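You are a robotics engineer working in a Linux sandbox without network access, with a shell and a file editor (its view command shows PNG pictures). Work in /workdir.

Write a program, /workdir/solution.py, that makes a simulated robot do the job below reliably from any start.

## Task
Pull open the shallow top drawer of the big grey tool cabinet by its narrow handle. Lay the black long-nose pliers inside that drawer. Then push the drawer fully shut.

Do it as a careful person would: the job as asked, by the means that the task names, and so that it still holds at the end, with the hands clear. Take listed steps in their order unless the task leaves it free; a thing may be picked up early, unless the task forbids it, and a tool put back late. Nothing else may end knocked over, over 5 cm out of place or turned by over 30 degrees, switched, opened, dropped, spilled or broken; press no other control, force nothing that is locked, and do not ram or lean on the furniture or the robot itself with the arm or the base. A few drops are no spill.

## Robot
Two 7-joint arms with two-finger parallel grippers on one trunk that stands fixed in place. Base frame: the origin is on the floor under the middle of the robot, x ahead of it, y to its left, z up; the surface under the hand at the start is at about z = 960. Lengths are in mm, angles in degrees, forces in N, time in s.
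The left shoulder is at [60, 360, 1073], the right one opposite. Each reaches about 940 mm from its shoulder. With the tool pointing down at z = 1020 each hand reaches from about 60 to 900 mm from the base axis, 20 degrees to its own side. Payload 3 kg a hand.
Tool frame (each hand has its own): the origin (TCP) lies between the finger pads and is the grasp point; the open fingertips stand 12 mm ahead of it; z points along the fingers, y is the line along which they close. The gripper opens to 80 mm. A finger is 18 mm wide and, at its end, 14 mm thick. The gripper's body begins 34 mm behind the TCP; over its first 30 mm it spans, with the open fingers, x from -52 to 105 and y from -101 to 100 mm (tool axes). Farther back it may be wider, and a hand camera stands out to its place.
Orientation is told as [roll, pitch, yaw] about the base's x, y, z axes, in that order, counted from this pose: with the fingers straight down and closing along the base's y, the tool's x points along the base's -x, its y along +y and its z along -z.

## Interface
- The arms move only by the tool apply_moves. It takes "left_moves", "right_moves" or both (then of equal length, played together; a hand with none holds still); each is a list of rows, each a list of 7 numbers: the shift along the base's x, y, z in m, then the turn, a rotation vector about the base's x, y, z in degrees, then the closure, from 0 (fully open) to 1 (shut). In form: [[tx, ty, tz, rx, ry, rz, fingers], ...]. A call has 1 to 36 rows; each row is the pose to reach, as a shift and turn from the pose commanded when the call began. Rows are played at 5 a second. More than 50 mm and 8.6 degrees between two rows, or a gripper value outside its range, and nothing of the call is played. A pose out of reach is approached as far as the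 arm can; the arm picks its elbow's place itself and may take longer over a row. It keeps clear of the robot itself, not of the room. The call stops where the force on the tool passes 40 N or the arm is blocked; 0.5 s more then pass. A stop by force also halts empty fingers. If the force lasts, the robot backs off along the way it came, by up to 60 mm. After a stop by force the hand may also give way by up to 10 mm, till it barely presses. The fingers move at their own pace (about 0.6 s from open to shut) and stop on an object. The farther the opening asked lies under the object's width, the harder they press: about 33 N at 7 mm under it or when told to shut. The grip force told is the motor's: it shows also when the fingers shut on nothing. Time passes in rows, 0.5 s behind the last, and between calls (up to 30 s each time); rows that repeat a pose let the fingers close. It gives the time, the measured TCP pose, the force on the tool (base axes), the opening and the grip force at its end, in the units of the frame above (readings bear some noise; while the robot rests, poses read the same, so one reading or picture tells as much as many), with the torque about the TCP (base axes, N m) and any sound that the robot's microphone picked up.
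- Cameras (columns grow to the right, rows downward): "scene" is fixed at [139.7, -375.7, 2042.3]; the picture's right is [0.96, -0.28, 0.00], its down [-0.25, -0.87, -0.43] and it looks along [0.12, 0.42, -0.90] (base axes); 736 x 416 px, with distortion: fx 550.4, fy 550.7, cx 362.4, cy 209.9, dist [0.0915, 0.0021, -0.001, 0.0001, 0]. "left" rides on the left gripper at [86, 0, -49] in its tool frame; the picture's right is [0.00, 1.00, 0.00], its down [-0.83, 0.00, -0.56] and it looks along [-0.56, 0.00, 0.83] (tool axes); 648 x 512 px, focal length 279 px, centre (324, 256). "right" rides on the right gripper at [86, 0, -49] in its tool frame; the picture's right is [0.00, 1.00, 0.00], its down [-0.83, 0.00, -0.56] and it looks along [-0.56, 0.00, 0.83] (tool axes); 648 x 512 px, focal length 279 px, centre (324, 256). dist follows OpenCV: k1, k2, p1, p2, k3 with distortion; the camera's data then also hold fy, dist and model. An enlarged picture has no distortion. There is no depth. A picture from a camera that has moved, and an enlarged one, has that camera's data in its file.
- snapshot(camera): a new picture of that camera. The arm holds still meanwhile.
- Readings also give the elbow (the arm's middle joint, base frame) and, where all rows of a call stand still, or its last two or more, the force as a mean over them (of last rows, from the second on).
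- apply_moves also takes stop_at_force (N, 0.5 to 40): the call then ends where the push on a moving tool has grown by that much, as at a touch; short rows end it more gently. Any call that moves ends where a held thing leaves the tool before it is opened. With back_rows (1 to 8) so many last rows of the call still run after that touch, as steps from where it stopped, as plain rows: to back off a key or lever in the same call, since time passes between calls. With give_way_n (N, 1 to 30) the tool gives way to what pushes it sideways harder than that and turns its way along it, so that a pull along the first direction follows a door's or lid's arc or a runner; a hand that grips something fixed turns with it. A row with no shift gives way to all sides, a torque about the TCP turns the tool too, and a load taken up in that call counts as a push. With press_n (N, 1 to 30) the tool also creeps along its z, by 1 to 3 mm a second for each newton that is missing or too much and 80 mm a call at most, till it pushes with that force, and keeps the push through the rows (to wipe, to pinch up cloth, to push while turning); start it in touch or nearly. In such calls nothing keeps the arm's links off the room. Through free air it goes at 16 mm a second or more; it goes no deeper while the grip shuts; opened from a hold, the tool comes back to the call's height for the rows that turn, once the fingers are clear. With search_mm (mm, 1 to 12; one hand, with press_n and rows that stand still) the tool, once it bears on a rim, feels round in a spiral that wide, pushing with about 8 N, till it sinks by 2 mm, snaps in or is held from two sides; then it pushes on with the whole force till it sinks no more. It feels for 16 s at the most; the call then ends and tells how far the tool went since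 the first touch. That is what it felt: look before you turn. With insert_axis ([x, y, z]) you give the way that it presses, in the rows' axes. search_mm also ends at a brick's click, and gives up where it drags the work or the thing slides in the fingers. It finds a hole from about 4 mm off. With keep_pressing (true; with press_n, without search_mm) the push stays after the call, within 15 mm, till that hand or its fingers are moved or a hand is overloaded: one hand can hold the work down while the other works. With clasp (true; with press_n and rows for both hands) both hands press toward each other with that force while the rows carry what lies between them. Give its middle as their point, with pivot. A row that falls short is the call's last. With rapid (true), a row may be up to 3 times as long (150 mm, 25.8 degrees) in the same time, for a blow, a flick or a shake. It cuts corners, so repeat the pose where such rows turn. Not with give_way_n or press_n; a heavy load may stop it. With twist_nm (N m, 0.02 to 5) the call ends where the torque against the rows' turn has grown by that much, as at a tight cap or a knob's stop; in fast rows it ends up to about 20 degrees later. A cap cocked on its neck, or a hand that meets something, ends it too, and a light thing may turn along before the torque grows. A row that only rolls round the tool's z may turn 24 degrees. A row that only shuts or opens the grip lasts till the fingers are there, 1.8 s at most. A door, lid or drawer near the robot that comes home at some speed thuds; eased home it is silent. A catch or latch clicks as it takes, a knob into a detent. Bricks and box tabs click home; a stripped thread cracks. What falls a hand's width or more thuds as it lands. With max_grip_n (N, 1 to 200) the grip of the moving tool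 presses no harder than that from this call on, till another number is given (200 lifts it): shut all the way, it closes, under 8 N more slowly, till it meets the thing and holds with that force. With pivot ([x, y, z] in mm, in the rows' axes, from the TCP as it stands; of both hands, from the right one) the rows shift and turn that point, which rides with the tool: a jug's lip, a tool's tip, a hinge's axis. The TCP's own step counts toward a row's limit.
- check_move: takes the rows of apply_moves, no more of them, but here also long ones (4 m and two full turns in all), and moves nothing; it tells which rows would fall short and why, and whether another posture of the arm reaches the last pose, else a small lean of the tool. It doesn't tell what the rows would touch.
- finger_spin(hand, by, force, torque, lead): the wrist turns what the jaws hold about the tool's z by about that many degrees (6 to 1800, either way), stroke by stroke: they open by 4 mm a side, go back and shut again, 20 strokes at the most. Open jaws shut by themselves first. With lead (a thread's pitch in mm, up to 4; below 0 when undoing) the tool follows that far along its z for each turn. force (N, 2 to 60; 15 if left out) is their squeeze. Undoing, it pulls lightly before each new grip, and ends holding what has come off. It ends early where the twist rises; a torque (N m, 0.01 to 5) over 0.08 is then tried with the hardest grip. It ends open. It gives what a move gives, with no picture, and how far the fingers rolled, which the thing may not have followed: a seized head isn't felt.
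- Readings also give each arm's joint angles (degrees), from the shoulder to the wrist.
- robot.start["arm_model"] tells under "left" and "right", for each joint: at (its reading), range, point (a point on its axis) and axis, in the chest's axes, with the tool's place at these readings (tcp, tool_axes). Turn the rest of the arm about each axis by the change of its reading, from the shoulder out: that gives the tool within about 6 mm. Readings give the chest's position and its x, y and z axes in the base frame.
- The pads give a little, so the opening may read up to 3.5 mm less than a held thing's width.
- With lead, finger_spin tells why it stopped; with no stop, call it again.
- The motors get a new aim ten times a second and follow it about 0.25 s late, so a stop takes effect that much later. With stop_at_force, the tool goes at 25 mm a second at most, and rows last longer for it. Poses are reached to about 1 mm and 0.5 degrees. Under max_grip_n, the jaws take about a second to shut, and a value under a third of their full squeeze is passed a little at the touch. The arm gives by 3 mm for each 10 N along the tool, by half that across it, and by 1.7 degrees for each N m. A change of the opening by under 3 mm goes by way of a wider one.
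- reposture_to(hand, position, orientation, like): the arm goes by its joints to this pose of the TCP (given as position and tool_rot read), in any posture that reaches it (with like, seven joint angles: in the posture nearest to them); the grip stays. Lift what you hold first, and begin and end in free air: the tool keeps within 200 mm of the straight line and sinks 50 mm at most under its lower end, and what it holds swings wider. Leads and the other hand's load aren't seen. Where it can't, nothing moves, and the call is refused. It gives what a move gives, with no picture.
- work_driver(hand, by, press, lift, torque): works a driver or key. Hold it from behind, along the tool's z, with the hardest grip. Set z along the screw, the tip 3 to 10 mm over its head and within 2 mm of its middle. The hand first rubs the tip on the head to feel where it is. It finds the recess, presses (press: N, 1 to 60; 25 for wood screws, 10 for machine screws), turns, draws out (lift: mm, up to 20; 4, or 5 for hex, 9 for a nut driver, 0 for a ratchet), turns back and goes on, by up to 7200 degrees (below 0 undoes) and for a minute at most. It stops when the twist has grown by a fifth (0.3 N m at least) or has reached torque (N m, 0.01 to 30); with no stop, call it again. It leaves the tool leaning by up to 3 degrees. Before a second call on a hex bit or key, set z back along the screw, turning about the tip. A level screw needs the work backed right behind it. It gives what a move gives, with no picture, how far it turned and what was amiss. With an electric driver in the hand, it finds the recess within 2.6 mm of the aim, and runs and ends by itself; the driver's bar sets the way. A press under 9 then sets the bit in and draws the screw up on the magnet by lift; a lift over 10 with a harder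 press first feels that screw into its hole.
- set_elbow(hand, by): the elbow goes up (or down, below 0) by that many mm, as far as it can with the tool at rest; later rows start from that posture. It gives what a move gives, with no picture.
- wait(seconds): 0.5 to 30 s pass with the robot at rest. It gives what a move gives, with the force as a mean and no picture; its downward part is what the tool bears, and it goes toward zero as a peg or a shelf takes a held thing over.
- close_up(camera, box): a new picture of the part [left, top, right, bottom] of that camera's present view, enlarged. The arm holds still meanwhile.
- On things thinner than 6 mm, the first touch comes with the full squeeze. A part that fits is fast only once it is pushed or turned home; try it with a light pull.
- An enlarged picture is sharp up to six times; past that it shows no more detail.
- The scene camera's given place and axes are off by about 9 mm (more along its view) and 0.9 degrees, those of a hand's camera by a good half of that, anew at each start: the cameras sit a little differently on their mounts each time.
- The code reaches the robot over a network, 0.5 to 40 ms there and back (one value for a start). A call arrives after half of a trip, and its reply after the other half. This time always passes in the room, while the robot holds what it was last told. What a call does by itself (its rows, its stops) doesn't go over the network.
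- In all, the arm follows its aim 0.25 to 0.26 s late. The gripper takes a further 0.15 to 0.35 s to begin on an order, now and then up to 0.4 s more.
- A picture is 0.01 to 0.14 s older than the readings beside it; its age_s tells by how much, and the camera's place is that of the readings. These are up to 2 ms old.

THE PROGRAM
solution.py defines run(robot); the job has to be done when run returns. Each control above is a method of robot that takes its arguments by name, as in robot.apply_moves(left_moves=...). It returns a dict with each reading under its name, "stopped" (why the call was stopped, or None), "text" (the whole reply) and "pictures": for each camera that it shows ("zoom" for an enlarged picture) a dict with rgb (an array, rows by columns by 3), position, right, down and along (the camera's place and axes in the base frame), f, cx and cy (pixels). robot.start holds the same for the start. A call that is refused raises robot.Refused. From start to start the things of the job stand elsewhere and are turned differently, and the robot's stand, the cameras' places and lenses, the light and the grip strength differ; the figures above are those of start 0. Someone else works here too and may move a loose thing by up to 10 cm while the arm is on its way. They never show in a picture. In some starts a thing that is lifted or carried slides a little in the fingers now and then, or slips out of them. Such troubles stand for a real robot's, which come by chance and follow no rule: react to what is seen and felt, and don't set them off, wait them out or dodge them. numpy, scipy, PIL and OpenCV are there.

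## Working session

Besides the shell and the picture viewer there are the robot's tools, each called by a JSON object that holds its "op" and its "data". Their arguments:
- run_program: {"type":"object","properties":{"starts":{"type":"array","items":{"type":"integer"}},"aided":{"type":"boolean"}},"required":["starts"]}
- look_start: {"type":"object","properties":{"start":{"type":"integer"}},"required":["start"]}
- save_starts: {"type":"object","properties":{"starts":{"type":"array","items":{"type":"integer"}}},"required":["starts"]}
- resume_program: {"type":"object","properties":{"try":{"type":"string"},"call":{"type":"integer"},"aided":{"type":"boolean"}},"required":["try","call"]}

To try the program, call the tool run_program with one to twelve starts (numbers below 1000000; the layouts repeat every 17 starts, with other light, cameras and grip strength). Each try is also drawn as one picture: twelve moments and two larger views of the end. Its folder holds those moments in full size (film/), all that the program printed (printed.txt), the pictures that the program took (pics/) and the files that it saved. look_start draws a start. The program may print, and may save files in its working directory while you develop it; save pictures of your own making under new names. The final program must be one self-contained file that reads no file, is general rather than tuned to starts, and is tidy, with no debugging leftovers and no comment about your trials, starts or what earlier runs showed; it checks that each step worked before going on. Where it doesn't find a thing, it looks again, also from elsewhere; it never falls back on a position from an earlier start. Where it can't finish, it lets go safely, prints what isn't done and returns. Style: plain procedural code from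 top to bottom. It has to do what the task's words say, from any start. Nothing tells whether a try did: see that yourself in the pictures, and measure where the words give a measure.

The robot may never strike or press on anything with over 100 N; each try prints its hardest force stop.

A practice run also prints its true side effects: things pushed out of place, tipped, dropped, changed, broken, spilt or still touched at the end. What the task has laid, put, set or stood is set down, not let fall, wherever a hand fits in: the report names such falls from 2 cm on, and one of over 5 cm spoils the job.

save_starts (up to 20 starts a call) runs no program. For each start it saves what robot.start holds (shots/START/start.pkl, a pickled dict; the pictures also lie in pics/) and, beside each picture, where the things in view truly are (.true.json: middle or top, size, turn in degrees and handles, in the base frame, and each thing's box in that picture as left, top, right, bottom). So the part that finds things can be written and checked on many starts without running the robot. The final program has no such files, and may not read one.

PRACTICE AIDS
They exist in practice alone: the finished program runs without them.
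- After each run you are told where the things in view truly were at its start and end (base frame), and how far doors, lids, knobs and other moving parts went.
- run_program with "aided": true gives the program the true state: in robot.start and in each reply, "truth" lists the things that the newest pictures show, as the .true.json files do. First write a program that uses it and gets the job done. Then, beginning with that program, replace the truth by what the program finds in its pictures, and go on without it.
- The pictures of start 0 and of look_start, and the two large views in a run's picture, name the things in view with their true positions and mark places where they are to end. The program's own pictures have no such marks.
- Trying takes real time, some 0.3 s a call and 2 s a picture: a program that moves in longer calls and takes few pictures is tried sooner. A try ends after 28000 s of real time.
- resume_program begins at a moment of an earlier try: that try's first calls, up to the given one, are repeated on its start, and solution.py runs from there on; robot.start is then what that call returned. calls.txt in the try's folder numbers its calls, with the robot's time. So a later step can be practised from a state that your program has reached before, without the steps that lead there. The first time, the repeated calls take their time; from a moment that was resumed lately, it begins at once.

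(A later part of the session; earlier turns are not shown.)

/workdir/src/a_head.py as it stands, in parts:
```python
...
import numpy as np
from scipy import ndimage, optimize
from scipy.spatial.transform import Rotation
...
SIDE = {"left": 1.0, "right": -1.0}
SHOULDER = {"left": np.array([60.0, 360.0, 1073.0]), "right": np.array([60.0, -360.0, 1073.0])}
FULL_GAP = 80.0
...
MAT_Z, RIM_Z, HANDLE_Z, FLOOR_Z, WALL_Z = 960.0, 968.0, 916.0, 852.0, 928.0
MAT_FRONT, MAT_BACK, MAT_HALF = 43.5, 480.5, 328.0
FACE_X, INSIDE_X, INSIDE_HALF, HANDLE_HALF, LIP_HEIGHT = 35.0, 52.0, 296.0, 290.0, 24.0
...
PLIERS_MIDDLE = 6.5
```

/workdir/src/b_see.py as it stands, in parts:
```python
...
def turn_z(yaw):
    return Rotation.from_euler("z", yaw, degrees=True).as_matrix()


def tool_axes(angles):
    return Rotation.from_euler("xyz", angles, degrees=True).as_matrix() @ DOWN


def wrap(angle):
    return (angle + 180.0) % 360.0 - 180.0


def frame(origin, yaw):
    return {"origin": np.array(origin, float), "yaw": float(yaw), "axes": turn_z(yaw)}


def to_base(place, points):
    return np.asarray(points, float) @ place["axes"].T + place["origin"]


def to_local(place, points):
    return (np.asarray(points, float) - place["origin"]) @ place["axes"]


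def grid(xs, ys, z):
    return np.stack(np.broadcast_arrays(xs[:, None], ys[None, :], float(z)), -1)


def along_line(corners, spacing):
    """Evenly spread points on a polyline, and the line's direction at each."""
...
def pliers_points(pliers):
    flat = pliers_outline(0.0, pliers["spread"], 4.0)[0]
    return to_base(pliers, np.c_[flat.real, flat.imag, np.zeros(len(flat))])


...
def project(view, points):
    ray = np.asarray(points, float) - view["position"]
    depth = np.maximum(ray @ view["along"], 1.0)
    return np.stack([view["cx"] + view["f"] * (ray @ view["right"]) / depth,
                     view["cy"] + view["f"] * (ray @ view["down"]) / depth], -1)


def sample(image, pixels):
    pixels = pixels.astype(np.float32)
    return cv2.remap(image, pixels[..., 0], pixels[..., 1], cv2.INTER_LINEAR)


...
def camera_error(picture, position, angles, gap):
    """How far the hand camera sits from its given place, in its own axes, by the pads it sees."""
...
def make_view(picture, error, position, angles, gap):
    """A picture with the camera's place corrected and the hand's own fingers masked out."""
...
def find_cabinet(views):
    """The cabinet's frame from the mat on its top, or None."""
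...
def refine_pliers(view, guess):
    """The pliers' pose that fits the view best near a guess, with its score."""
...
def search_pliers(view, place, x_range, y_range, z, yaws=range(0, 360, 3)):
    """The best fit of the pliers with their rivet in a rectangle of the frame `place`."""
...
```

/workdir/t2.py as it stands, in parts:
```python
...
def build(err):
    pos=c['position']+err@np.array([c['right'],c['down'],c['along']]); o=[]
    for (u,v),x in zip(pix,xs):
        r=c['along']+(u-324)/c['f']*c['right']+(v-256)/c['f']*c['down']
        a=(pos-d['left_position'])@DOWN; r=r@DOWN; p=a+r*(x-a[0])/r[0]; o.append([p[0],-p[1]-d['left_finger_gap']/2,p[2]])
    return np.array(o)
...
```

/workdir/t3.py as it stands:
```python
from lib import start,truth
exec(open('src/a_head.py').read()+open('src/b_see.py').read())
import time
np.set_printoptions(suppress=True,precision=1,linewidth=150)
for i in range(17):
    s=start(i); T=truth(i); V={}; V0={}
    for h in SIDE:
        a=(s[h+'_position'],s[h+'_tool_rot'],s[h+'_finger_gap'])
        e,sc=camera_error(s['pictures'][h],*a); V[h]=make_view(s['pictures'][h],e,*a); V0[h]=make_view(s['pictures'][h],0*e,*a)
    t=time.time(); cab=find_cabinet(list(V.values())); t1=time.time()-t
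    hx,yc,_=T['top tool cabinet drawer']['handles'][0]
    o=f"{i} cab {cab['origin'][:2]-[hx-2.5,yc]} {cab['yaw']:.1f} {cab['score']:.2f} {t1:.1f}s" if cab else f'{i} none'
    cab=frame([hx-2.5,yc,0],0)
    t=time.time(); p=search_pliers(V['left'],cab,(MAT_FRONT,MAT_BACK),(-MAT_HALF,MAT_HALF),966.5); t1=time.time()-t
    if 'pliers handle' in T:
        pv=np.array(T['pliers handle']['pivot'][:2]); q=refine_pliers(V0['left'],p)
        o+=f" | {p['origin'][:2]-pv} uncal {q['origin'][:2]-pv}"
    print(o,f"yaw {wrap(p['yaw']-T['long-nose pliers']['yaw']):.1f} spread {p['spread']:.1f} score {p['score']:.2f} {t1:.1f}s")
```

```bash
cd /workdir
cat >> src/a_head.py <<'E'
PLIERS_SEEN = 0.52
# Places to pinch the pliers: along them, across them, width there, cost.
LIFT_SPOTS = [(-22, 0, 43, 0.0), (-2, 0, 23, 0.4), (-30, 0, 47, 0.5)]
DRAG_SPOTS = [(-22, 0, 43, 0.0), (0, 0, 23, 0.0), (26, 0, 20, 0.2), (-60, 0, 57, 0.2), (-104, 0, 58, 0.3),
              (-88, 22.5, 13, 0.6), (-88, -22.5, 13, 0.6)]
CARRY_Z, HIGH_Z = 1070.0, 1130.0
E
cat >> src/b_see.py <<'E'


def without_pliers(view, pliers):
    """Where the view shows something other than the fingers and the pliers."""
    clear = view["clear"].copy()
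    if pliers is not None:
        points = pliers_points(pliers)
        spread = np.vstack([points + [x, y, z] for x, y, z in itertools.product((-5, 5), repeat=3)])
        cv2.fillConvexPoly(clear, cv2.convexHull(project(view, spread).astype(np.int32)), 0.0)
    return clear


def standing_on_mat(views, cabinet, pliers):
    """Points that fill the tall things on the mat: what no view shows to be bare mat."""
    xs, ys = np.arange(MAT_FRONT, MAT_BACK, 5.0), np.arange(-MAT_HALF, MAT_HALF, 5.0)
    rim = to_base(cabinet, list(itertools.product((MAT_FRONT + 5, MAT_BACK - 12), (10 - MAT_HALF, MAT_HALF - 10), (RIM_Z,))))
    masks = []
    for view in views:
        on_mat = np.zeros(view["grey"].shape, np.float32)
        cv2.fillConvexPoly(on_mat, cv2.convexHull(project(view, rim).astype(np.int32)), 1.0)
        rgb = cv2.GaussianBlur(view["rgb"], (0, 0), 1.0).astype(np.float32) + 8.0
        known = on_mat * without_pliers(view, pliers) > 0
        if not known.any():
            continue
        grey = rgb.mean(2)
        bare = np.median(rgb[known & (grey <= np.percentile(grey[known], 65))], 0)
        ratio = np.log(rgb / bare)
        thing = (ratio.mean(2) > 0.42) | (np.ptp(ratio, axis=2) > 0.35)
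        thing = ndimage.binary_dilation(ndimage.binary_closing(thing & known, iterations=3))
        masks.append((view, (thing & known).astype(np.float32), (~thing & known).astype(np.float32)))
    top = np.zeros((len(xs), len(ys)))
    for z in (995.0, 1005.0, 1015.0, 1025.0, 1035.0):
        points = to_base(cabinet, grid(xs, ys, z))
        shown, free = np.zeros(top.shape, bool), np.zeros(top.shape, bool)
        for view, thing, bare in masks:
            pixels = project(view, points)
            shown |= sample(thing, pixels) > 0.5
            free |= sample(bare, pixels) > 0.5
        top[ndimage.binary_opening(shown & ~free, np.ones((2, 2)))] = z + 5.0
    return columns(cabinet, xs, ys, top, MAT_Z)


def lying_in_drawer(view, cabinet, opening, pliers):
    """Points that fill the tools on the open drawer's floor."""
    xs, ys = np.arange(INSIDE_X + 12 - opening, FACE_X, 2.0), np.arange(25 - INSIDE_HALF, INSIDE_HALF - 25, 2.0)
    pixels = project(view, to_base(cabinet, grid(xs, ys, FLOOR_Z + 14)))
    known = sample(without_pliers(view, pliers), pixels) > 0.99
    colour = np.log(cv2.medianBlur(sample(view["rgb"], pixels), 3) + 8.0)
    ratio = colour - ndimage.median_filter(colour, size=(1, 61, 1), mode="reflect")
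    thing = (np.abs(ratio.mean(2)) > 0.2) | (np.ptp(ratio, axis=2) > 0.25)
    thing = ndimage.binary_opening(thing & ndimage.binary_erosion(known, iterations=2), np.ones((2, 2)))
    labels, count = ndimage.label(ndimage.binary_closing(thing, iterations=3))
    large = np.isin(labels, 1 + np.flatnonzero(ndimage.sum(thing, labels, range(1, count + 1)) > 40))
    top = np.where(large, FLOOR_Z + 32, 0.0)
    return columns(cabinet, xs[::2], ys[::2], top[::2, ::2], FLOOR_Z)


def columns(place, xs, ys, top, floor):
    """Points on the top and the sides of a height map."""
    points = [grid(xs, ys, 0)[top > 0] + top[top > 0][:, None] * [0, 0, 1]]
    for z in np.arange(floor + 4, top.max(), 12.0):
        filled = top > z
        points.append(grid(xs, ys, z)[filled & ~ndimage.binary_erosion(filled)])
    return to_base(place, np.vstack(points))
E
cat > src/c_plan.py <<'E'


# ---------------------------------------------------------------- room for the hand

def cabinet_points(cabinet, opening):
    """Points on the mat's rim, the wall behind, the cabinet's face and the open drawer's walls."""
    front, half = INSIDE_X - opening, INSIDE_HALF
    lines = []
    for grow in (0, 9):
        a, b, c = MAT_FRONT - grow, MAT_BACK + grow, MAT_HALF + grow
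        lines.append(([(a, -c), (b, -c), (b, c), (a, c), (a, -c)], (MAT_Z + 2, RIM_Z), 4.0))
    lines.append(([(MAT_BACK + 20, -450), (MAT_BACK + 20, 450)], np.arange(MAT_Z, 1250, 25), 20.0))
    lines.append(([(FACE_X, -half), (FACE_X, half)], (WALL_Z, WALL_Z + 18), 8.0))
    lines.append(([(FACE_X, -half), (front, -half), (front, half), (FACE_X, half)], np.linspace(FLOOR_Z + 4, WALL_Z, 5), 8.0))
    lines.append(([(-opening, -half), (-opening, half)], (WALL_Z,), 8.0))
    points = []
    for corners, heights, spacing in lines:
        flat = along_line(corners, spacing)[0]
        points += [np.c_[flat, np.full(len(flat), z)] for z in heights]
    return to_base(cabinet, np.vstack(points))


def unwrap_yaw(hand, position, yaw):
    """The same yaw, counted so that turning to it stays within the wrist's range."""
    reach = position - SHOULDER[hand]
    middle = np.degrees(np.arctan2(reach[1], reach[0])) - 45.0 * SIDE[hand]
    return middle + wrap(yaw - middle)


def wrist_centre(hand, position, axes):
    flange = position - 207.0 * axes[:, 2]
    inward = SHOULDER[hand] - flange
    inward = inward - (inward @ axes[:, 2]) * axes[:, 2]
    return flange + 88.0 * inward / np.linalg.norm(inward)


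def spare_reach(hand, position, axes):
    """How much farther the arm could stretch at this pose; negative where it can't take it."""
    wrist = wrist_centre(hand, position, axes)
    inward = (wrist - position) @ axes
    roll = wrap(SIDE[hand] * np.degrees(np.arctan2(inward[1], inward[0])) + 45.0)
    return 719.0 - np.linalg.norm(wrist - SHOULDER[hand]) if abs(roll) < 152 else -1.0


def box_distance(points, boxes):
    if len(points) == 0:
        return 100.0
    beyond = [np.maximum(np.maximum(np.subtract(low, points), np.subtract(points, high)), 0) for low, high in boxes]
    return float(np.sqrt(min((part ** 2).sum(1).min() for part in beyond)))


def finger_room(points, position, axes, gap):
    """The open fingers' distance from these points."""
    near = points[np.abs(points - position).max(1) < 110]
    local = (near - position) @ axes
    local[:, 1] = np.abs(local[:, 1])
    return box_distance(local, [((-9, gap / 2, -9), (9, gap / 2 + 14, 12)), ((-11, gap / 2, -34), (11, gap / 2 + 26, -12))])


def body_room(points, hand, position, axes):
    """The distance of the gripper's body, its camera and the wrist from these points."""
    near = points[(np.abs(points - position).max(1) < 380) & (points[:, 2] > position[2] - 20)]
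    room = box_distance((near - position) @ axes, [
        ((-36, -104, -100), (36, 104, -34)), ((66, -22, -70), (105, 22, -30)),
        ((30, -12, -110), (80, 12, -55)), ((-50, -92, -260), (50, 92, -100))])
    wrist = wrist_centre(hand, position, axes)
    for centre in (wrist, wrist + 0.15 * (SHOULDER[hand] - wrist)):
        room = min(room, np.linalg.norm(near - centre, axis=1).min(initial=500.0) - 72.0)
    return room


def flat_room(tree, points):
    return float(tree.query(points[:, :2])[0].min())


def pinch_pose(pliers, hand, spot, flip, pitch, skew):
    """The tool pose that pinches a spot of the pliers with the fingertips just above the surface."""
    swing = turn_z(-np.sign(spot[1]) * pliers["spread"] / 2)
    position = to_base(pliers, swing @ [spot[0], spot[1], 0])
    position[2] += 12 * np.cos(np.radians(pitch)) + 9 * abs(np.sin(np.radians(pitch))) + 1.5 - PLIERS_MIDDLE
    yaw = pliers["yaw"] - np.sign(spot[1]) * pliers["spread"] / 2 + flip + skew
    return position, np.array([0.0, pitch, unwrap_yaw(hand, position, yaw)])


def pinches(pliers, hands, obstacles, spots, pitches, skews=(0,), margin=0.0):
    """The ways to pinch the pliers that are in reach and touch nothing else, the best first."""
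    outline = pliers_points(pliers)
    around = np.vstack([obstacles[np.abs(obstacles - pliers["origin"]).max(1) < 230], outline])
    found = []
    for hand, spot, flip, pitch, skew in itertools.product(hands, spots, (0, 180), pitches, skews):
        position, angles = pinch_pose(pliers, hand, spot, flip, pitch, skew)
        axes = tool_axes(angles)
        reach = min(spare_reach(hand, position, axes), spare_reach(hand, position + [0, 0, 70], axes))
        if reach < 6 + 3 * margin:
            continue
        gaps = [min(spot[2] + extra, FULL_GAP) for extra in (12, 18, 26, 36)]
        fingers, gap = max((min(finger_room(around, position, axes, gap), 10.0), -gap) for gap in gaps)
        if fingers < 4 + margin / 2:
            continue
        body = body_room(obstacles, hand, position, axes)
        if body < 10 + margin:
            continue
        turned = abs(angles[2] - unwrap_yaw(hand, position, 0.0)) / 400
        cost = (spot[3] + abs(pitch) / 45 + abs(skew) / 25 + turned + (10 - fingers) / 5
                + max(0.0, 28 - body) / 10 + max(0.0, 30 - reach) / 20)
        found.append({"cost": cost, "hand": hand, "how": (spot, flip, pitch, skew), "gap": -gap,
                      "position": position, "angles": angles})
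    return sorted(found, key=lambda pinch: pinch["cost"])


def lifting_pinches(pliers, hands, obstacles, cabinet, pitches=(0, -10, 10, -18, 20), margin=0.0):
    """Pinches near the pliers' balance point; none while they lie partly under the cabinet's top."""
    if pliers["origin"][2] < WALL_Z and to_local(cabinet, pliers_points(pliers))[:, 0].max() > FACE_X - 6:
        return []
    return pinches(pliers, hands, obstacles, LIFT_SPOTS, pitches, margin=margin)


def plan_drag(pliers, hands, obstacles, cabinet):
    """A pinch and a level shift that bring the pliers to where they can be lifted, or None."""
    options = pinches(pliers, SIDE, obstacles, DRAG_SPOTS, (0, -18, 15, 26, 35, 42), (0, -25, 25))
    if not options:
        return None
    floor, outline = pliers["origin"][2] - PLIERS_MIDDLE, pliers_points(pliers)
    tree = spatial.cKDTree(obstacles[np.abs(obstacles[:, 2] - floor) < 12][:, :2])
    tight = min(flat_room(tree, outline) - 1.0, 5.0)
    shifts = sorted(itertools.product(range(-240, 241, 15), range(-150, 151, 15), (0,)), key=np.linalg.norm)
    for margin in (10.0, 5.0):
        for shift in np.array(shifts[1:], float):
            path = [shift * part for part in np.linspace(0, 1, 2 + int(np.linalg.norm(shift) / 5))[1:]]
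            if flat_room(tree, outline + shift) < 14 or any(flat_room(tree, outline + step) < tight for step in path):
                continue
            if not lifting_pinches(dict(pliers, origin=pliers["origin"] + shift), hands, obstacles, cabinet, (0,), margin):
                continue
            for pinch in options[:12]:
                hand, axes = pinch["hand"], tool_axes(pinch["angles"])
                if all(spare_reach(hand, pinch["position"] + step, axes) > 5
                       and body_room(obstacles, hand, pinch["position"] + step, axes) > 10
                       and finger_room(obstacles, pinch["position"] + step, axes, pinch["gap"]) > 3
                       for step in path[::-3]):
                    return dict(pinch, shift=shift)
    return None


def plan_laying(pinch, held, cabinet, opening, obstacles, avoid=()):
    """The tool pose that lays the held outline (tool axes) on the freest floor of the drawer, or None."""
    hand, pitch = pinch["hand"], pinch["angles"][1]
    low = obstacles[obstacles[:, 2] < WALL_Z + 1]
    tree = spatial.cKDTree(low[:, :2])
    z = FLOOR_Z + pinch["height"]
    options = []
    for turn in (0, 180):
        axes = tool_axes([0, pitch, cabinet["yaw"] + turn])
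        for x, y in itertools.product(np.arange(INSIDE_X + 60 - opening, FACE_X - 60, 6.0), range(-190, 191, 10)):
            position = to_base(cabinet, [x, y, z])
            if any(np.linalg.norm((position - other)[:2]) < 50 for other in avoid):
                continue
            room = flat_room(tree, held @ axes.T + position)
            angles = np.array([0.0, pitch, unwrap_yaw(hand, position, cabinet["yaw"] + turn)])
            cost = (-min(room, 40.0) + abs(position[1] - pinch["position"][1]) / 25
                    + abs(angles[2] - pinch["angles"][2]) / 30)
            if room > 8 and min(spare_reach(hand, position + [0, 0, up], axes) for up in (0, 200)) > 20:
                options.append((cost, position, angles, axes))
    best = None
    for cost, position, angles, axes in sorted(options, key=lambda option: option[0]):
        if best is not None and cost > best[0]:
            break
        room = min(body_room(obstacles, hand, position, axes), finger_room(low, position, axes, pinch["gap"]) + 4)
        cost += 2 * max(0.0, 22 - room)
        if room > 8 and (best is None or cost < best[0]):
            best = (cost, position, angles)
    return None if best is None else best[1:]


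def crossing_point(cabinet, start, goal, obstacles):
    """Where to carry the pliers over the cabinet's front edge so that they pass over nothing tall."""
    tall = obstacles[(obstacles[:, 2] > RIM_Z + 10) & (to_local(cabinet, obstacles)[:, 0] < MAT_BACK)]
    tree = spatial.cKDTree(np.vstack([tall[:, :2], [[1e4, 1e4]]]))
    options = []
    for y in range(-270, 271, 15):
        point = np.append(to_base(cabinet, [to_local(cabinet, goal)[0] + 60, y, 0])[:2], CARRY_Z)
        room = flat_room(tree, np.linspace(start, point, 40))
        length = np.linalg.norm((point - start)[:2]) + np.linalg.norm((goal - point)[:2])
        options.append((length - 4 * min(room, 70.0), point))
    return min(options, key=lambda option: option[0])[1]
E
sed -i 's/from scipy import ndimage, optimize/from scipy import ndimage, optimize, spatial/' src/a_head.py
cat > src/d_job.py <<'E'


# ---------------------------------------------------------------- moving and looking

def pose(bot, hand):
    position, angles = np.array(bot["now"][hand + "_position"]), np.array(bot["now"][hand + "_tool_rot"])
    angles[2] = unwrap_yaw(hand, position, angles[2])
    return position, angles


def finger_gap(bot, hand):
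    return bot["now"][hand + "_finger_gap"]


def play(bot, hand, rows, **options):
    """Plays rows of shift (mm) and turn with the present closure; tells why they stopped, if they did."""
    rows = [[*(float(v) / 1000 for v in shift), *map(float, turn), bot["closure"][hand]] for shift, turn in rows]
    bot["now"] = bot["robot"].apply_moves(**{hand + "_moves": rows}, **options)
    return bot["now"]["stopped"]


def set_fingers(bot, hand, gap, rows=1):
    bot["closure"][hand] = float(np.clip(1 - gap / FULL_GAP, 0, 1))
    play(bot, hand, [(np.zeros(3), np.zeros(3))] * rows)


def slide(bot, hand, shift, step, **options):
    """Shifts the tool from where it is told to be, by `step` a row."""
    count = max(1, int(np.ceil(np.linalg.norm(shift) / step)))
    for done in range(0, count, 36):
        rows = [(np.multiply(shift, (k + 1) / count), np.zeros(3)) for k in range(min(36, count - done))]
        if play(bot, hand, rows, **options):
            return True
    return False


def path_poses(start, poses, step):
    path = [start]
    for position, angles in poses:
        first, turn = path[-1]
        count = int(max(np.linalg.norm(position - first) / step, np.abs(np.subtract(angles, turn)).sum() / 8.0)) + 1
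        path += zip(np.linspace(first, position, count + 1)[1:], np.linspace(turn, angles, count + 1)[1:])
    return path


def rows_from(path):
    first, axes = path[0][0], tool_axes(path[0][1])
    return [(position - first, Rotation.from_matrix(tool_axes(angles) @ axes.T).as_rotvec(degrees=True))
            for position, angles in path[1:]]


def move(bot, hand, *poses, step=40.0):
    """Moves through the poses in free air; tells whether the last one was reached."""
    path = path_poses(pose(bot, hand), poses, step)
    for first in range(0, len(path) - 1, 21):
        part = path[first:first + 22]
        stopped = play(bot, hand, rows_from(part))
        position, angles = pose(bot, hand)
        if stopped or np.linalg.norm(position - part[-1][0]) > 8 or np.abs(wrap(angles - part[-1][1])).max() > 5:
            return False
    return True


def travel(bot, hand, *poses, step=40.0):
    if not move(bot, hand, *poses, step=step):
        raise RuntimeError(f"the {hand} hand did not get to {np.round(poses[-1][0])}")


def rise(bot, hand, z=HIGH_Z):
    position = pose(bot, hand)[0]
    if position[2] < z - 5:
        slide(bot, hand, [0, 0, z - position[2]], 30.0)


def rest_pose(hand):
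    return np.array([400.0, 360.0 * SIDE[hand], 1350.0]), np.zeros(3)


def rest(bot, hand):
    """Takes the hand up and out of the other's way, with its elbow above the arm."""
    position, angles = pose(bot, hand)
    if np.linalg.norm(position - rest_pose(hand)[0]) > 20 or np.abs(angles).max() > 30:
        rise(bot, hand)
        move(bot, hand, rest_pose(hand))
    straighten_arm(bot, hand)


def straighten_arm(bot, hand):
    """High in free air, brings an arm whose elbow has swung aside back to its upright posture."""
    if abs(bot["now"][hand + "_joint angles"][2]) > 45:
        position, angles = pose(bot, hand)
        try:
            bot["now"] = bot["robot"].reposture_to(hand=hand, position=position.tolist(), orientation=wrap(angles).tolist(),
                                                   like=bot["robot"].start[hand + "_joint angles"])
        except bot["robot"].Refused:
            bot["now"] = bot["robot"].set_elbow(hand=hand, by=150)


def look(bot, hand):
    picture = bot["robot"].snapshot(camera=hand)["pictures"][hand]
    state = (*pose(bot, hand), finger_gap(bot, hand))
    if hand not in bot["camera"]:
        bot["camera"][hand] = camera_error(picture, *state)[0]
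    return make_view(picture, bot["camera"][hand], *state)


def within_reach(hand, position, angles):
    position = np.array(position, float)
    for _ in range(60):
        if spare_reach(hand, position, tool_axes(angles)) > 20:
            break
        position[:2] += 0.015 * (SHOULDER[hand] - position)[:2]
    return position


def look_from(bot, hand, position, pitch=0.0):
    angles = np.array([0.0, pitch, 0.0])
    bot["closure"][hand] = 0.0
    rise(bot, hand)
    move(bot, hand, (within_reach(hand, position, angles), angles))
    return look(bot, hand)


def nearest_hand(point):
    return min(SIDE, key=lambda hand: np.linalg.norm(point - SHOULDER[hand]))


# ---------------------------------------------------------------- the cabinet and its drawer

def survey(bot):
    """Finds the cabinet, and roughly the pliers. The pitch sets the pads against the light wall."""
    views = []
    for x, left_y, right_y in ((400, 50, -360), (330, 300, -100), (520, 150, -360)):
        spots = {"left": [x, left_y, 1350], "right": [x, right_y, 1350]}
        order = sorted(SIDE, key=lambda hand: -SIDE[hand] * (spots[hand][1] - pose(bot, hand)[0][1]))
        views += [look_from(bot, hand, spots[hand], -15.0) for hand in order]
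        cabinet = find_cabinet(views)
        if cabinet is not None:
            pliers = max((search_mat(view, cabinet) for view in views), key=lambda found: found["score"])
            return cabinet, pliers["origin"] if pliers["score"] > 0.45 else to_base(cabinet, [260, 0, MAT_Z])
    raise RuntimeError("the tool cabinet was not found")


def handle_approach(cabinet):
    """The hand for the handle, its place along the handle and its level pose, fingers closing upright.

    The arm comes across from its own side, which leaves its wrist room in front of the trunk.
    """
    hand = "left" if cabinet["origin"][1] < 0 else "right"
    wanted = to_local(cabinet, [cabinet["origin"][0], -120 * SIDE[hand], 0])[1]
    y = float(np.clip(wanted, 35 - HANDLE_HALF, HANDLE_HALF - 35))
    slant = float(np.clip((y - wanted) / 4, -22, 22))
    tip = 12 * np.cos(np.radians(slant)) + 9 * abs(np.sin(np.radians(slant)))
    return {"hand": hand, "y": y, "tip": tip, "angles": np.array([90 * SIDE[hand], 0, cabinet["yaw"] + slant - 90 * SIDE[hand]])}


def handle_way(cabinet, grip, opening):
    """Poses from high above the drawer down to just in front of its handle."""
    y, inward = grip["y"], 30 * SIDE[grip["hand"]]
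    spots = [(-95, y + inward, 1130), (min(-opening - 25, -70), y, 1060), (-opening - 36, y, 1000), (-opening - 36, y, HANDLE_Z)]
    return [(to_base(cabinet, spot), grip["angles"]) for spot in spots]


def go_to_handle(bot, cabinet, grip, opening):
    hand = grip["hand"]
    rest(bot, other_hand(hand))
    rise(bot, hand)
    travel(bot, hand, turning_pose(cabinet, hand))
    straighten_arm(bot, hand)
    bot["closure"][hand] = 1.0
    travel(bot, hand, *handle_way(cabinet, grip, opening))


def leave_handle(bot, cabinet, grip, opening):
    hand = grip["hand"]
    travel(bot, hand, *handle_way(cabinet, grip, opening)[::-1], turning_pose(cabinet, hand))
    straighten_arm(bot, hand)


def turning_pose(cabinet, hand):
    return np.array([cabinet["origin"][0] - 40, 50 * SIDE[hand], 1250.0]), np.zeros(3)


def other_hand(hand):
    return "right" if hand == "left" else "left"


def handle_x(bot, cabinet, grip):
    """Where the handle's face is in the cabinet's frame, if the fingertips are on it."""
    return to_local(cabinet, pose(bot, grip["hand"])[0])[0] + grip["tip"]


def touch_handle(bot, cabinet, grip, limit):
    """Feels forward with shut fingers; tells where the handle's face is."""
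    distance = limit - handle_x(bot, cabinet, grip)
    if not slide(bot, grip["hand"], cabinet["axes"][:, 0] * distance, 2.0, stop_at_force=3):
        raise RuntimeError("the drawer's handle was not felt where it was seen")
    return handle_x(bot, cabinet, grip)


def open_drawer(bot, cabinet, grip):
    """Pinches the handle and pulls; tells how far the drawer is open. Sets the cabinet's frame by touch."""
    hand, inward = grip["hand"], cabinet["axes"][:, 0]
    go_to_handle(bot, cabinet, grip, 0.0)
    cabinet["origin"] = cabinet["origin"] + inward * touch_handle(bot, cabinet, grip, 16.0)
    wanted, opening = min(290.0, cabinet["origin"][0] - 180.0), 0.0
    for _ in range(4):
        slide(bot, hand, -10 * inward, 10.0)
        set_fingers(bot, hand, 62)
        target = to_base(cabinet, [3 - opening, grip["y"], HANDLE_Z])
        slide(bot, hand, target - pose(bot, hand)[0], 5.0, stop_at_force=8)
        set_fingers(bot, hand, 0, 3)
        start = to_local(cabinet, pose(bot, hand)[0])[0]
        if abs(finger_gap(bot, hand) - LIP_HEIGHT) < 5 and not slide(bot, hand, -20 * inward, 4.0, give_way_n=6):
            slide(bot, hand, (opening + 20 - wanted) * inward, 14.0, give_way_n=6)
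        held = abs(finger_gap(bot, hand) - LIP_HEIGHT) < 5
        opening += start - to_local(cabinet, pose(bot, hand)[0])[0]
        set_fingers(bot, hand, 62)
        slide(bot, hand, -36 * inward, 18.0)
        if held and opening > wanted - 25:
            leave_handle(bot, cabinet, grip, opening)
            return opening
        set_fingers(bot, hand, 0)
        opening = -touch_handle(bot, cabinet, grip, 16.0)
    slide(bot, hand, -30 * inward, 15.0)
    raise RuntimeError("the drawer would not come open")


def shut_drawer(bot, cabinet, grip, opening):
    """Pushes the handle home with shut fingers, and feels again whether it stays there."""
    hand, inward = grip["hand"], cabinet["axes"][:, 0]
    go_to_handle(bot, cabinet, grip, opening)
    opening = -touch_handle(bot, cabinet, grip, 16.0)
    for force in (20, 28, 35):
        if opening > 45:
            slide(bot, hand, 12 * inward, 4.0)
            slide(bot, hand, (opening - 12 - 30) * inward, 12.0)
        slide(bot, hand, (12 - handle_x(bot, cabinet, grip)) * inward, 2.0, stop_at_force=force)
        slide(bot, hand, -14 * inward, 7.0)
        opening = -touch_handle(bot, cabinet, grip, 16.0)
        if opening < 1.5:
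            break
    slide(bot, hand, -20 * inward, 10.0)
    leave_handle(bot, cabinet, grip, max(opening, 0.0))
    if opening >= 1.5:
        raise RuntimeError(f"the drawer stays {opening:.0f} mm open")


# ---------------------------------------------------------------- the pliers

def search_mat(view, cabinet):
    return search_pliers(view, cabinet, (MAT_FRONT, MAT_BACK), (-MAT_HALF, MAT_HALF), MAT_Z + PLIERS_MIDDLE)


def search_drawer(view, cabinet, opening):
    return search_pliers(view, cabinet, (INSIDE_X - opening, FACE_X + 60), (-INSIDE_HALF, INSIDE_HALF), FLOOR_Z + PLIERS_MIDDLE)


def look_into_drawer(bot, hand, cabinet, opening, y):
    return look_from(bot, hand, to_base(cabinet, [INSIDE_X + 170 - opening, np.clip(y, -200, 200), 1150]), 10.0)


def find_pliers(bot, cabinet, opening, hint):
    """Looks at the drawer and the mat, first around the hint. Gives the pliers and all that is in the way."""
    for spot in [hint] + [to_base(cabinet, [x, y, MAT_Z]) for x, y in ((200, 220), (330, 60), (200, -150))]:
        hand = nearest_hand(spot)
        rest(bot, other_hand(hand))
        x, y, _ = to_local(cabinet, spot)
        inside = look_into_drawer(bot, hand, cabinet, opening, y - 110 * SIDE[hand] if x > 0 else y)
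        far = within_reach(hand, to_base(cabinet, [max(x, 150) + 90, y + 20 * SIDE[hand], 1190]), np.zeros(3))
        views = [look_from(bot, hand, place) for place in (far - [180, 90 * SIDE[hand], 0], far)]
        sightings = [search_mat(view, cabinet) for view in views] + [search_drawer(inside, cabinet, opening)]
        best = int(np.argmax([found["score"] for found in sightings]))
        pliers = sightings[best]
        if pliers["score"] > PLIERS_SEEN:
            if best == 0:
                pliers = max(pliers, refine_pliers(views[1], pliers), key=lambda found: found["score"])
            obstacles = [cabinet_points(cabinet, opening), standing_on_mat(views + [inside], cabinet, pliers),
                         lying_in_drawer(inside, cabinet, opening, pliers)]
            return pliers, np.vstack(obstacles)
    raise RuntimeError("the pliers were not found")


def search_near(view, pliers):
    return search_pliers(view, pliers, (-24, 24), (-24, 24), 0.0, range(-24, 16, 3))


def feel_down(bot, hand, z):
    """Lowers the tool gently to a touch, at most to 6 mm under z; tells how far above z it touched, or None."""
    for lowest, step in ((z + 12, 5.0), (z - 6, 2.0)):
        drop = pose(bot, hand)[0][2] - lowest
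        if drop > 0 and slide(bot, hand, [0, 0, -drop], step, stop_at_force=3):
            return pose(bot, hand)[0][2] - z
    return None


def take_pliers(bot, pinch, pliers):
    """Goes over the pliers, looks again and pinches them. Gives their pose as pinched, or None."""
    hand, angles, spot = pinch["hand"], pinch["angles"], pinch["how"][0]
    rest(bot, other_hand(hand))
    rise(bot, hand)
    over = np.append(pinch["position"][:2], HIGH_Z - 20)
    bot["closure"][hand] = 0.0
    if not move(bot, hand, (within_reach(hand, over + [0, 0, 20], angles), angles), (pinch["position"] + [0, 0, 75], angles)):
        return None
    seen = search_near(look(bot, hand), pliers)
    if (seen["score"] < PLIERS_SEEN or np.linalg.norm(seen["origin"] - pliers["origin"]) > 12
            or abs(wrap(seen["yaw"] - pliers["yaw"])) > 6):
        return None
    position, angles = pinch_pose(seen, hand, *pinch["how"])
    bot["closure"][hand] = 1 - pinch["gap"] / FULL_GAP
    if not move(bot, hand, (position + [0, 0, 45], angles), step=8.0):
        return None
    slide(bot, hand, np.append((position - pose(bot, hand)[0])[:2], -10.0), 10.0)
    touch = feel_down(bot, hand, position[2] - 1.5)
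    if touch is None or abs(touch) > 4:
        return None
    slide(bot, hand, [0, 0, 1.5], 2.0)
    set_fingers(bot, hand, 0, 3)
    if not -14 < finger_gap(bot, hand) - spot[2] < 8 or finger_gap(bot, hand) < 6:
        set_fingers(bot, hand, pinch["gap"])
        return None
    bot["holding"] = hand
    return seen


def holds(bot, hand):
    return finger_gap(bot, hand) > 8


def let_go(bot, hand):
    set_fingers(bot, hand, min(finger_gap(bot, hand) + 16, FULL_GAP))
    bot["holding"] = None
    slide(bot, hand, [0, 0, 30], 10.0)


def carry(bot, hand, *poses):
    """Moves the held pliers through the poses; tells whether they are still held."""
    arrived = move(bot, hand, *poses, step=25.0)
    if not holds(bot, hand):
        bot["holding"] = None
        return False
    if not arrived:
        travel(bot, hand, poses[-1], step=25.0)
    return holds(bot, hand)


def lay_in_drawer(bot, pinch, pliers, cabinet, opening, obstacles):
    """Carries the pinched pliers to a free place in the drawer. Gives their pose once they are set down there."""
    hand = pinch["hand"]
    start, angles = pose(bot, hand)
    axes = tool_axes(angles)
    held = (pliers_points(dict(pliers, spread=0.0)) - start) @ axes
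    pinch = dict(pinch, height=start[2] - pliers["origin"][2] + PLIERS_MIDDLE)
    tried = []
    for _ in range(3):
        laying = plan_laying(pinch, held, cabinet, opening, obstacles, tried)
        if laying is None:
            break
        goal, turned = laying
        here, facing = pose(bot, hand)
        way = [(np.append(here[:2], CARRY_Z), facing)]
        if to_local(cabinet, here)[0] > FACE_X:
            way.append((crossing_point(cabinet, here, goal, obstacles), turned))
        way += [(np.append(goal[:2], CARRY_Z - 20), turned), (goal + [0, 0, 135], turned)]
        if not all(carry(bot, hand, spot) for spot in way):
            return None
        touch = feel_down(bot, hand, goal[2] - 1.5)
        if not holds(bot, hand):
            return None
        if touch is not None and touch < 8:
            position = pose(bot, hand)[0]
            let_go(bot, hand)
            origin = tool_axes(turned) @ ((pliers["origin"] - start) @ axes) + position
            return dict(frame([*origin[:2], FLOOR_Z + PLIERS_MIDDLE], pliers["yaw"] + turned[2] - angles[2]), spread=0.0)
        tried.append(goal)
    raise RuntimeError("no free place for the pliers was found in the drawer")


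def stow_pliers(bot, cabinet, opening, hint):
    """Fetches the pliers from wherever they are until they are seen lying in the drawer."""
    hands = [hand for hand in SIDE if abs(to_local(cabinet, SHOULDER[hand])[1]) < 700]
    for _ in range(12):
        pliers, obstacles = find_pliers(bot, cabinet, opening, hint)
        hint = pliers["origin"]
        options = lifting_pinches(pliers, hands, obstacles, cabinet)
        pinch = options[0] if options else plan_drag(pliers, hands, obstacles, cabinet)
        if pinch is None:
            if pliers["origin"][2] < WALL_Z:
                print("The pliers slipped into the drawer, and the hand has no room to lay them anew.")
                return
            raise RuntimeError("the hand has no room to take the pliers")
        hand = pinch["hand"]
        pliers = take_pliers(bot, pinch, pliers)
        if pliers is None:
            continue
        if "shift" in pinch:
            slide(bot, hand, pinch["shift"], 8.0)
            let_go(bot, hand)
            hint = hint + pinch["shift"]
            continue
        laid = lay_in_drawer(bot, pinch, pliers, cabinet, opening, obstacles)
        bot["holding"] = None
        if laid is None:
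            print("The pliers slipped out of the fingers; looking for them.")
            hint = pose(bot, hand)[0]
            continue
        hint = laid["origin"]
        view = look_into_drawer(bot, hand, cabinet, opening, to_local(cabinet, hint)[1])
        if search_drawer(view, cabinet, opening)["score"] > PLIERS_SEEN:
            return
    raise RuntimeError("the pliers could not be brought into the drawer")


def stand_down(bot):
    """Sets down what is held, opens the hands and takes them up and away."""
    hand = bot["holding"]
    if hand is not None and holds(bot, hand) and feel_down(bot, hand, FLOOR_Z + 12) is not None:
        let_go(bot, hand)
    for hand in SIDE:
        position, angles = pose(bot, hand)
        if abs(angles[0]) > 45 and position[2] < RIM_Z:
            set_fingers(bot, hand, 62)
            slide(bot, hand, -30 * tool_axes(angles)[:, 2], 15.0)
        rest(bot, hand)


def run(robot):
    bot = {"robot": robot, "now": robot.start, "closure": {"left": 0.0, "right": 0.0}, "camera": {}, "holding": None}
    to_do = ["open the top drawer", "lay the pliers in it", "shut the drawer"]
    try:
        cabinet, hint = survey(bot)
        grip = handle_approach(cabinet)
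        opening = open_drawer(bot, cabinet, grip)
        to_do.pop(0)
        stow_pliers(bot, cabinet, opening, hint)
        to_do.pop(0)
        shut_drawer(bot, cabinet, grip, opening)
        print("Done: the pliers lie in the top drawer and it is shut.")
    except (RuntimeError, robot.Refused) as trouble:
        print(f"Stopped because {trouble}. Not done: {', '.join(to_do)}.")
        try:
            stand_down(bot)
        except robot.Refused as refusal:
            print(f"The hands could not be taken clear: {refusal}")
E
cat > src/z_dev.py <<'E'


import pickle as _pk
_log = open("log.txt", "w")
np.set_printoptions(suppress=True, precision=1, linewidth=200)
_depth = [0]
def _fmt(v):
    if isinstance(v, dict):
        if "robot" in v: return "bot"
        if "rgb" in v: return "view"
        return "{" + ", ".join(f"{k}:{_fmt(x)}" for k, x in v.items() if k != "axes") + "}"
    if isinstance(v, np.ndarray): return str(v) if v.size < 8 else f"arr{v.shape}"
    if isinstance(v, (list, tuple)): return "[" + ", ".join(_fmt(x) for x in v[:3 if v and isinstance(v[0], dict) else 5]) + "]"
    if isinstance(v, float): return f"{v:.2f}"
    return str(v)
def _trace(name, dump=False):
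    f = globals()[name]
    def g(*a, **k):
        _depth[0] += 1
        try: r = f(*a, **k)
        finally: _depth[0] -= 1
        if not (name == "lifting_pinches" and len(a) > 4):
            print("  " * _depth[0] + f"*{name} -> {_fmt(r)}", file=_log, flush=True)
        if dump:
            _n[0] += 1
            strip = lambda v: {k: x for k, x in v.items() if k != "grey"} if isinstance(v, dict) else [strip(x) for x in v] if isinstance(v, list) else v
            _pk.dump(([strip(x) for x in a], r), open(f"{_n[0]:02d}_{name}.pkl", "wb"))
        return r
    globals()[name] = g
_n = [0]
for _x in ("camera_error", "search_mat", "search_drawer", "search_near", "lifting_pinches", "plan_drag", "plan_laying", "crossing_point",
           "touch_handle", "open_drawer", "feel_down", "take_pliers", "lay_in_drawer", "find_pliers"):
    _trace(_x)
for _x in ("find_cabinet", "standing_on_mat", "lying_in_drawer"):
    _trace(_x, True)
_play = play
def play(bot, hand, rows, **o):
    r = _play(bot, hand, rows, **o); n = bot["now"]
    extra = [l for l in n["text"].split("\n") if not l.startswith(("left_", "right_", "chest", "time", "left joints", "right joints"))]
    print(f"      {n['time']} {hand[0]} n{len(rows)} {n[hand+'_position']} {n[hand+'_tool_rot']} F{n[hand+'_wrist_force']} g{n[hand+'_finger_gap']} q{np.round(n[hand+'_joint angles']).astype(int)} {[e[:150] for e in extra] or ''}", file=_log, flush=True)
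    return r
_look = look
def look(bot, hand):
    rb = bot["robot"]
    class W:
        def snapshot(s, camera):
            r = rb.snapshot(camera=camera)
            t = {x["name"]: x for x in r.get("truth", [])}
            if "long-nose pliers" in t:
                p = t["long-nose pliers"]; h = t.get("pliers handle", {})
                print(f"  #truth {p['centre']} yaw {p['yaw']} tilt {p['tilt']} pivot {h.get('pivot')} open {h.get('now')}", file=_log)
            return r
    return _look(dict(bot, robot=W()), hand)
E
cat > build.sh <<'E'
cd /workdir; cat src/a_head.py src/b_see.py src/c_plan.py src/d_job.py > solution.py
[ "$1" = dev ] && cat src/z_dev.py >> solution.py
python3 -m py_compile solution.py
E
chmod +x build.sh; ./build.sh dev
```

```text
(no output)
```

{"op": "run_program", "data": {"starts": [1], "aided": true}}

```text
start 1: the program ran to its end; ended at 145 s after 71 calls; force stops 0; side effects: none; picture: runs/008_start1/film.png
truly, at the start (base frame, mm): top tool cabinet drawer middle [601.0, -130.0, 872.0], slid to 0.0 (shut 0.0, open 375.0); long-nose pliers middle [734.0, 67.0, 966.0], turned 157.0 degrees; hand brush middle [560.0, -224.0, 999.0], turned -90.0 degrees; dustpan middle [760.0, -274.0, 992.0], turned -90.0 degrees; pliers handle middle [734.0, 43.0, 966.0], turned to -0.0 degrees (shut 0.0, open 30.0); second tool cabinet drawer middle [601.0, -130.0, 779.0], slid to 0.0 (shut 0.0, open 375.0)
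truly, at the end (base frame, mm): top tool cabinet drawer middle [347.0, -130.0, 872.0], slid to 254.0 (shut 0.0, open 375.0); long-nose pliers middle [619.0, 8.0, 966.0], turned -171.0 degrees; top tool cabinet drawer inside top [437.0, -130.0, 852.0], turned -90.0 degrees; hand brush middle [560.0, -224.0, 999.0], turned -90.0 degrees
truly, parts that move: top tool cabinet drawer slides from 0 (shut) to 375 (open) mm: 0 at the start, 0 to 254 on the way, 254 at the end; pliers handle turns from 0 (shut) to 30 (open) degrees: -0 at the start, -0 to 1 on the way, -0 at the end; second tool cabinet drawer slides from 0 (shut) to 375 (open) mm: 0 at the start, 0 to 0 on the way, 0 at the end; third tool cabinet drawer slides from 0 (shut) to 375 (open) mm: 0 at the start, 0 to 0 on the way, 0 at the end; fourth tool cabinet drawer slides from 0 (shut) to 375 (open) mm: 0 at the start, 0 to 0 on the way, 0 at the end; top right small parts cabinet drawer slides from 0 (shut) to 117 (open) mm: 0 at the start, 0 to 0 on the way, 0 at the end; middle right small parts cabinet drawer slides from 0 (shut) to 117 (open) mm: 0 at the start, 0 to 0 on the way, 0 at the end; bottom right small parts cabinet drawer slides from 0 (shut) to 117 (open) mm: 0 at the start, 0 to 0 on the way, 0 at the end
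The pliers slipped out of the fingers; looking for them.
Stopped because no free place for the pliers was found in the drawer. Not done: lay the pliers in it, shut the drawer.
```

```bash
cd /workdir && wc -l src/*.py && cat build.sh && ls runs runs/008_start1
```

```text
   44 src/a_head.py
  288 src/b_see.py
  184 src/c_plan.py
  445 src/d_job.py
   53 src/z_dev.py
 1014 total
cd /workdir; cat src/a_head.py src/b_see.py src/c_plan.py src/d_job.py > solution.py
[ "$1" = dev ] && cat src/z_dev.py >> solution.py
python3 -m py_compile solution.py
runs:
002_start12
003_start0
004_start0
005_start0
005_start11
005_start2
006_start4
006_start8
007_start8
008_start1

runs/008_start1:
01_find_cabinet.pkl
02_standing_on_mat.pkl
03_lying_in_drawer.pkl
04_standing_on_mat.pkl
05_lying_in_drawer.pkl
06_standing_on_mat.pkl
07_lying_in_drawer.pkl
calls.txt
film
film.png
log.txt
pics
printed.txt
solution.py
```

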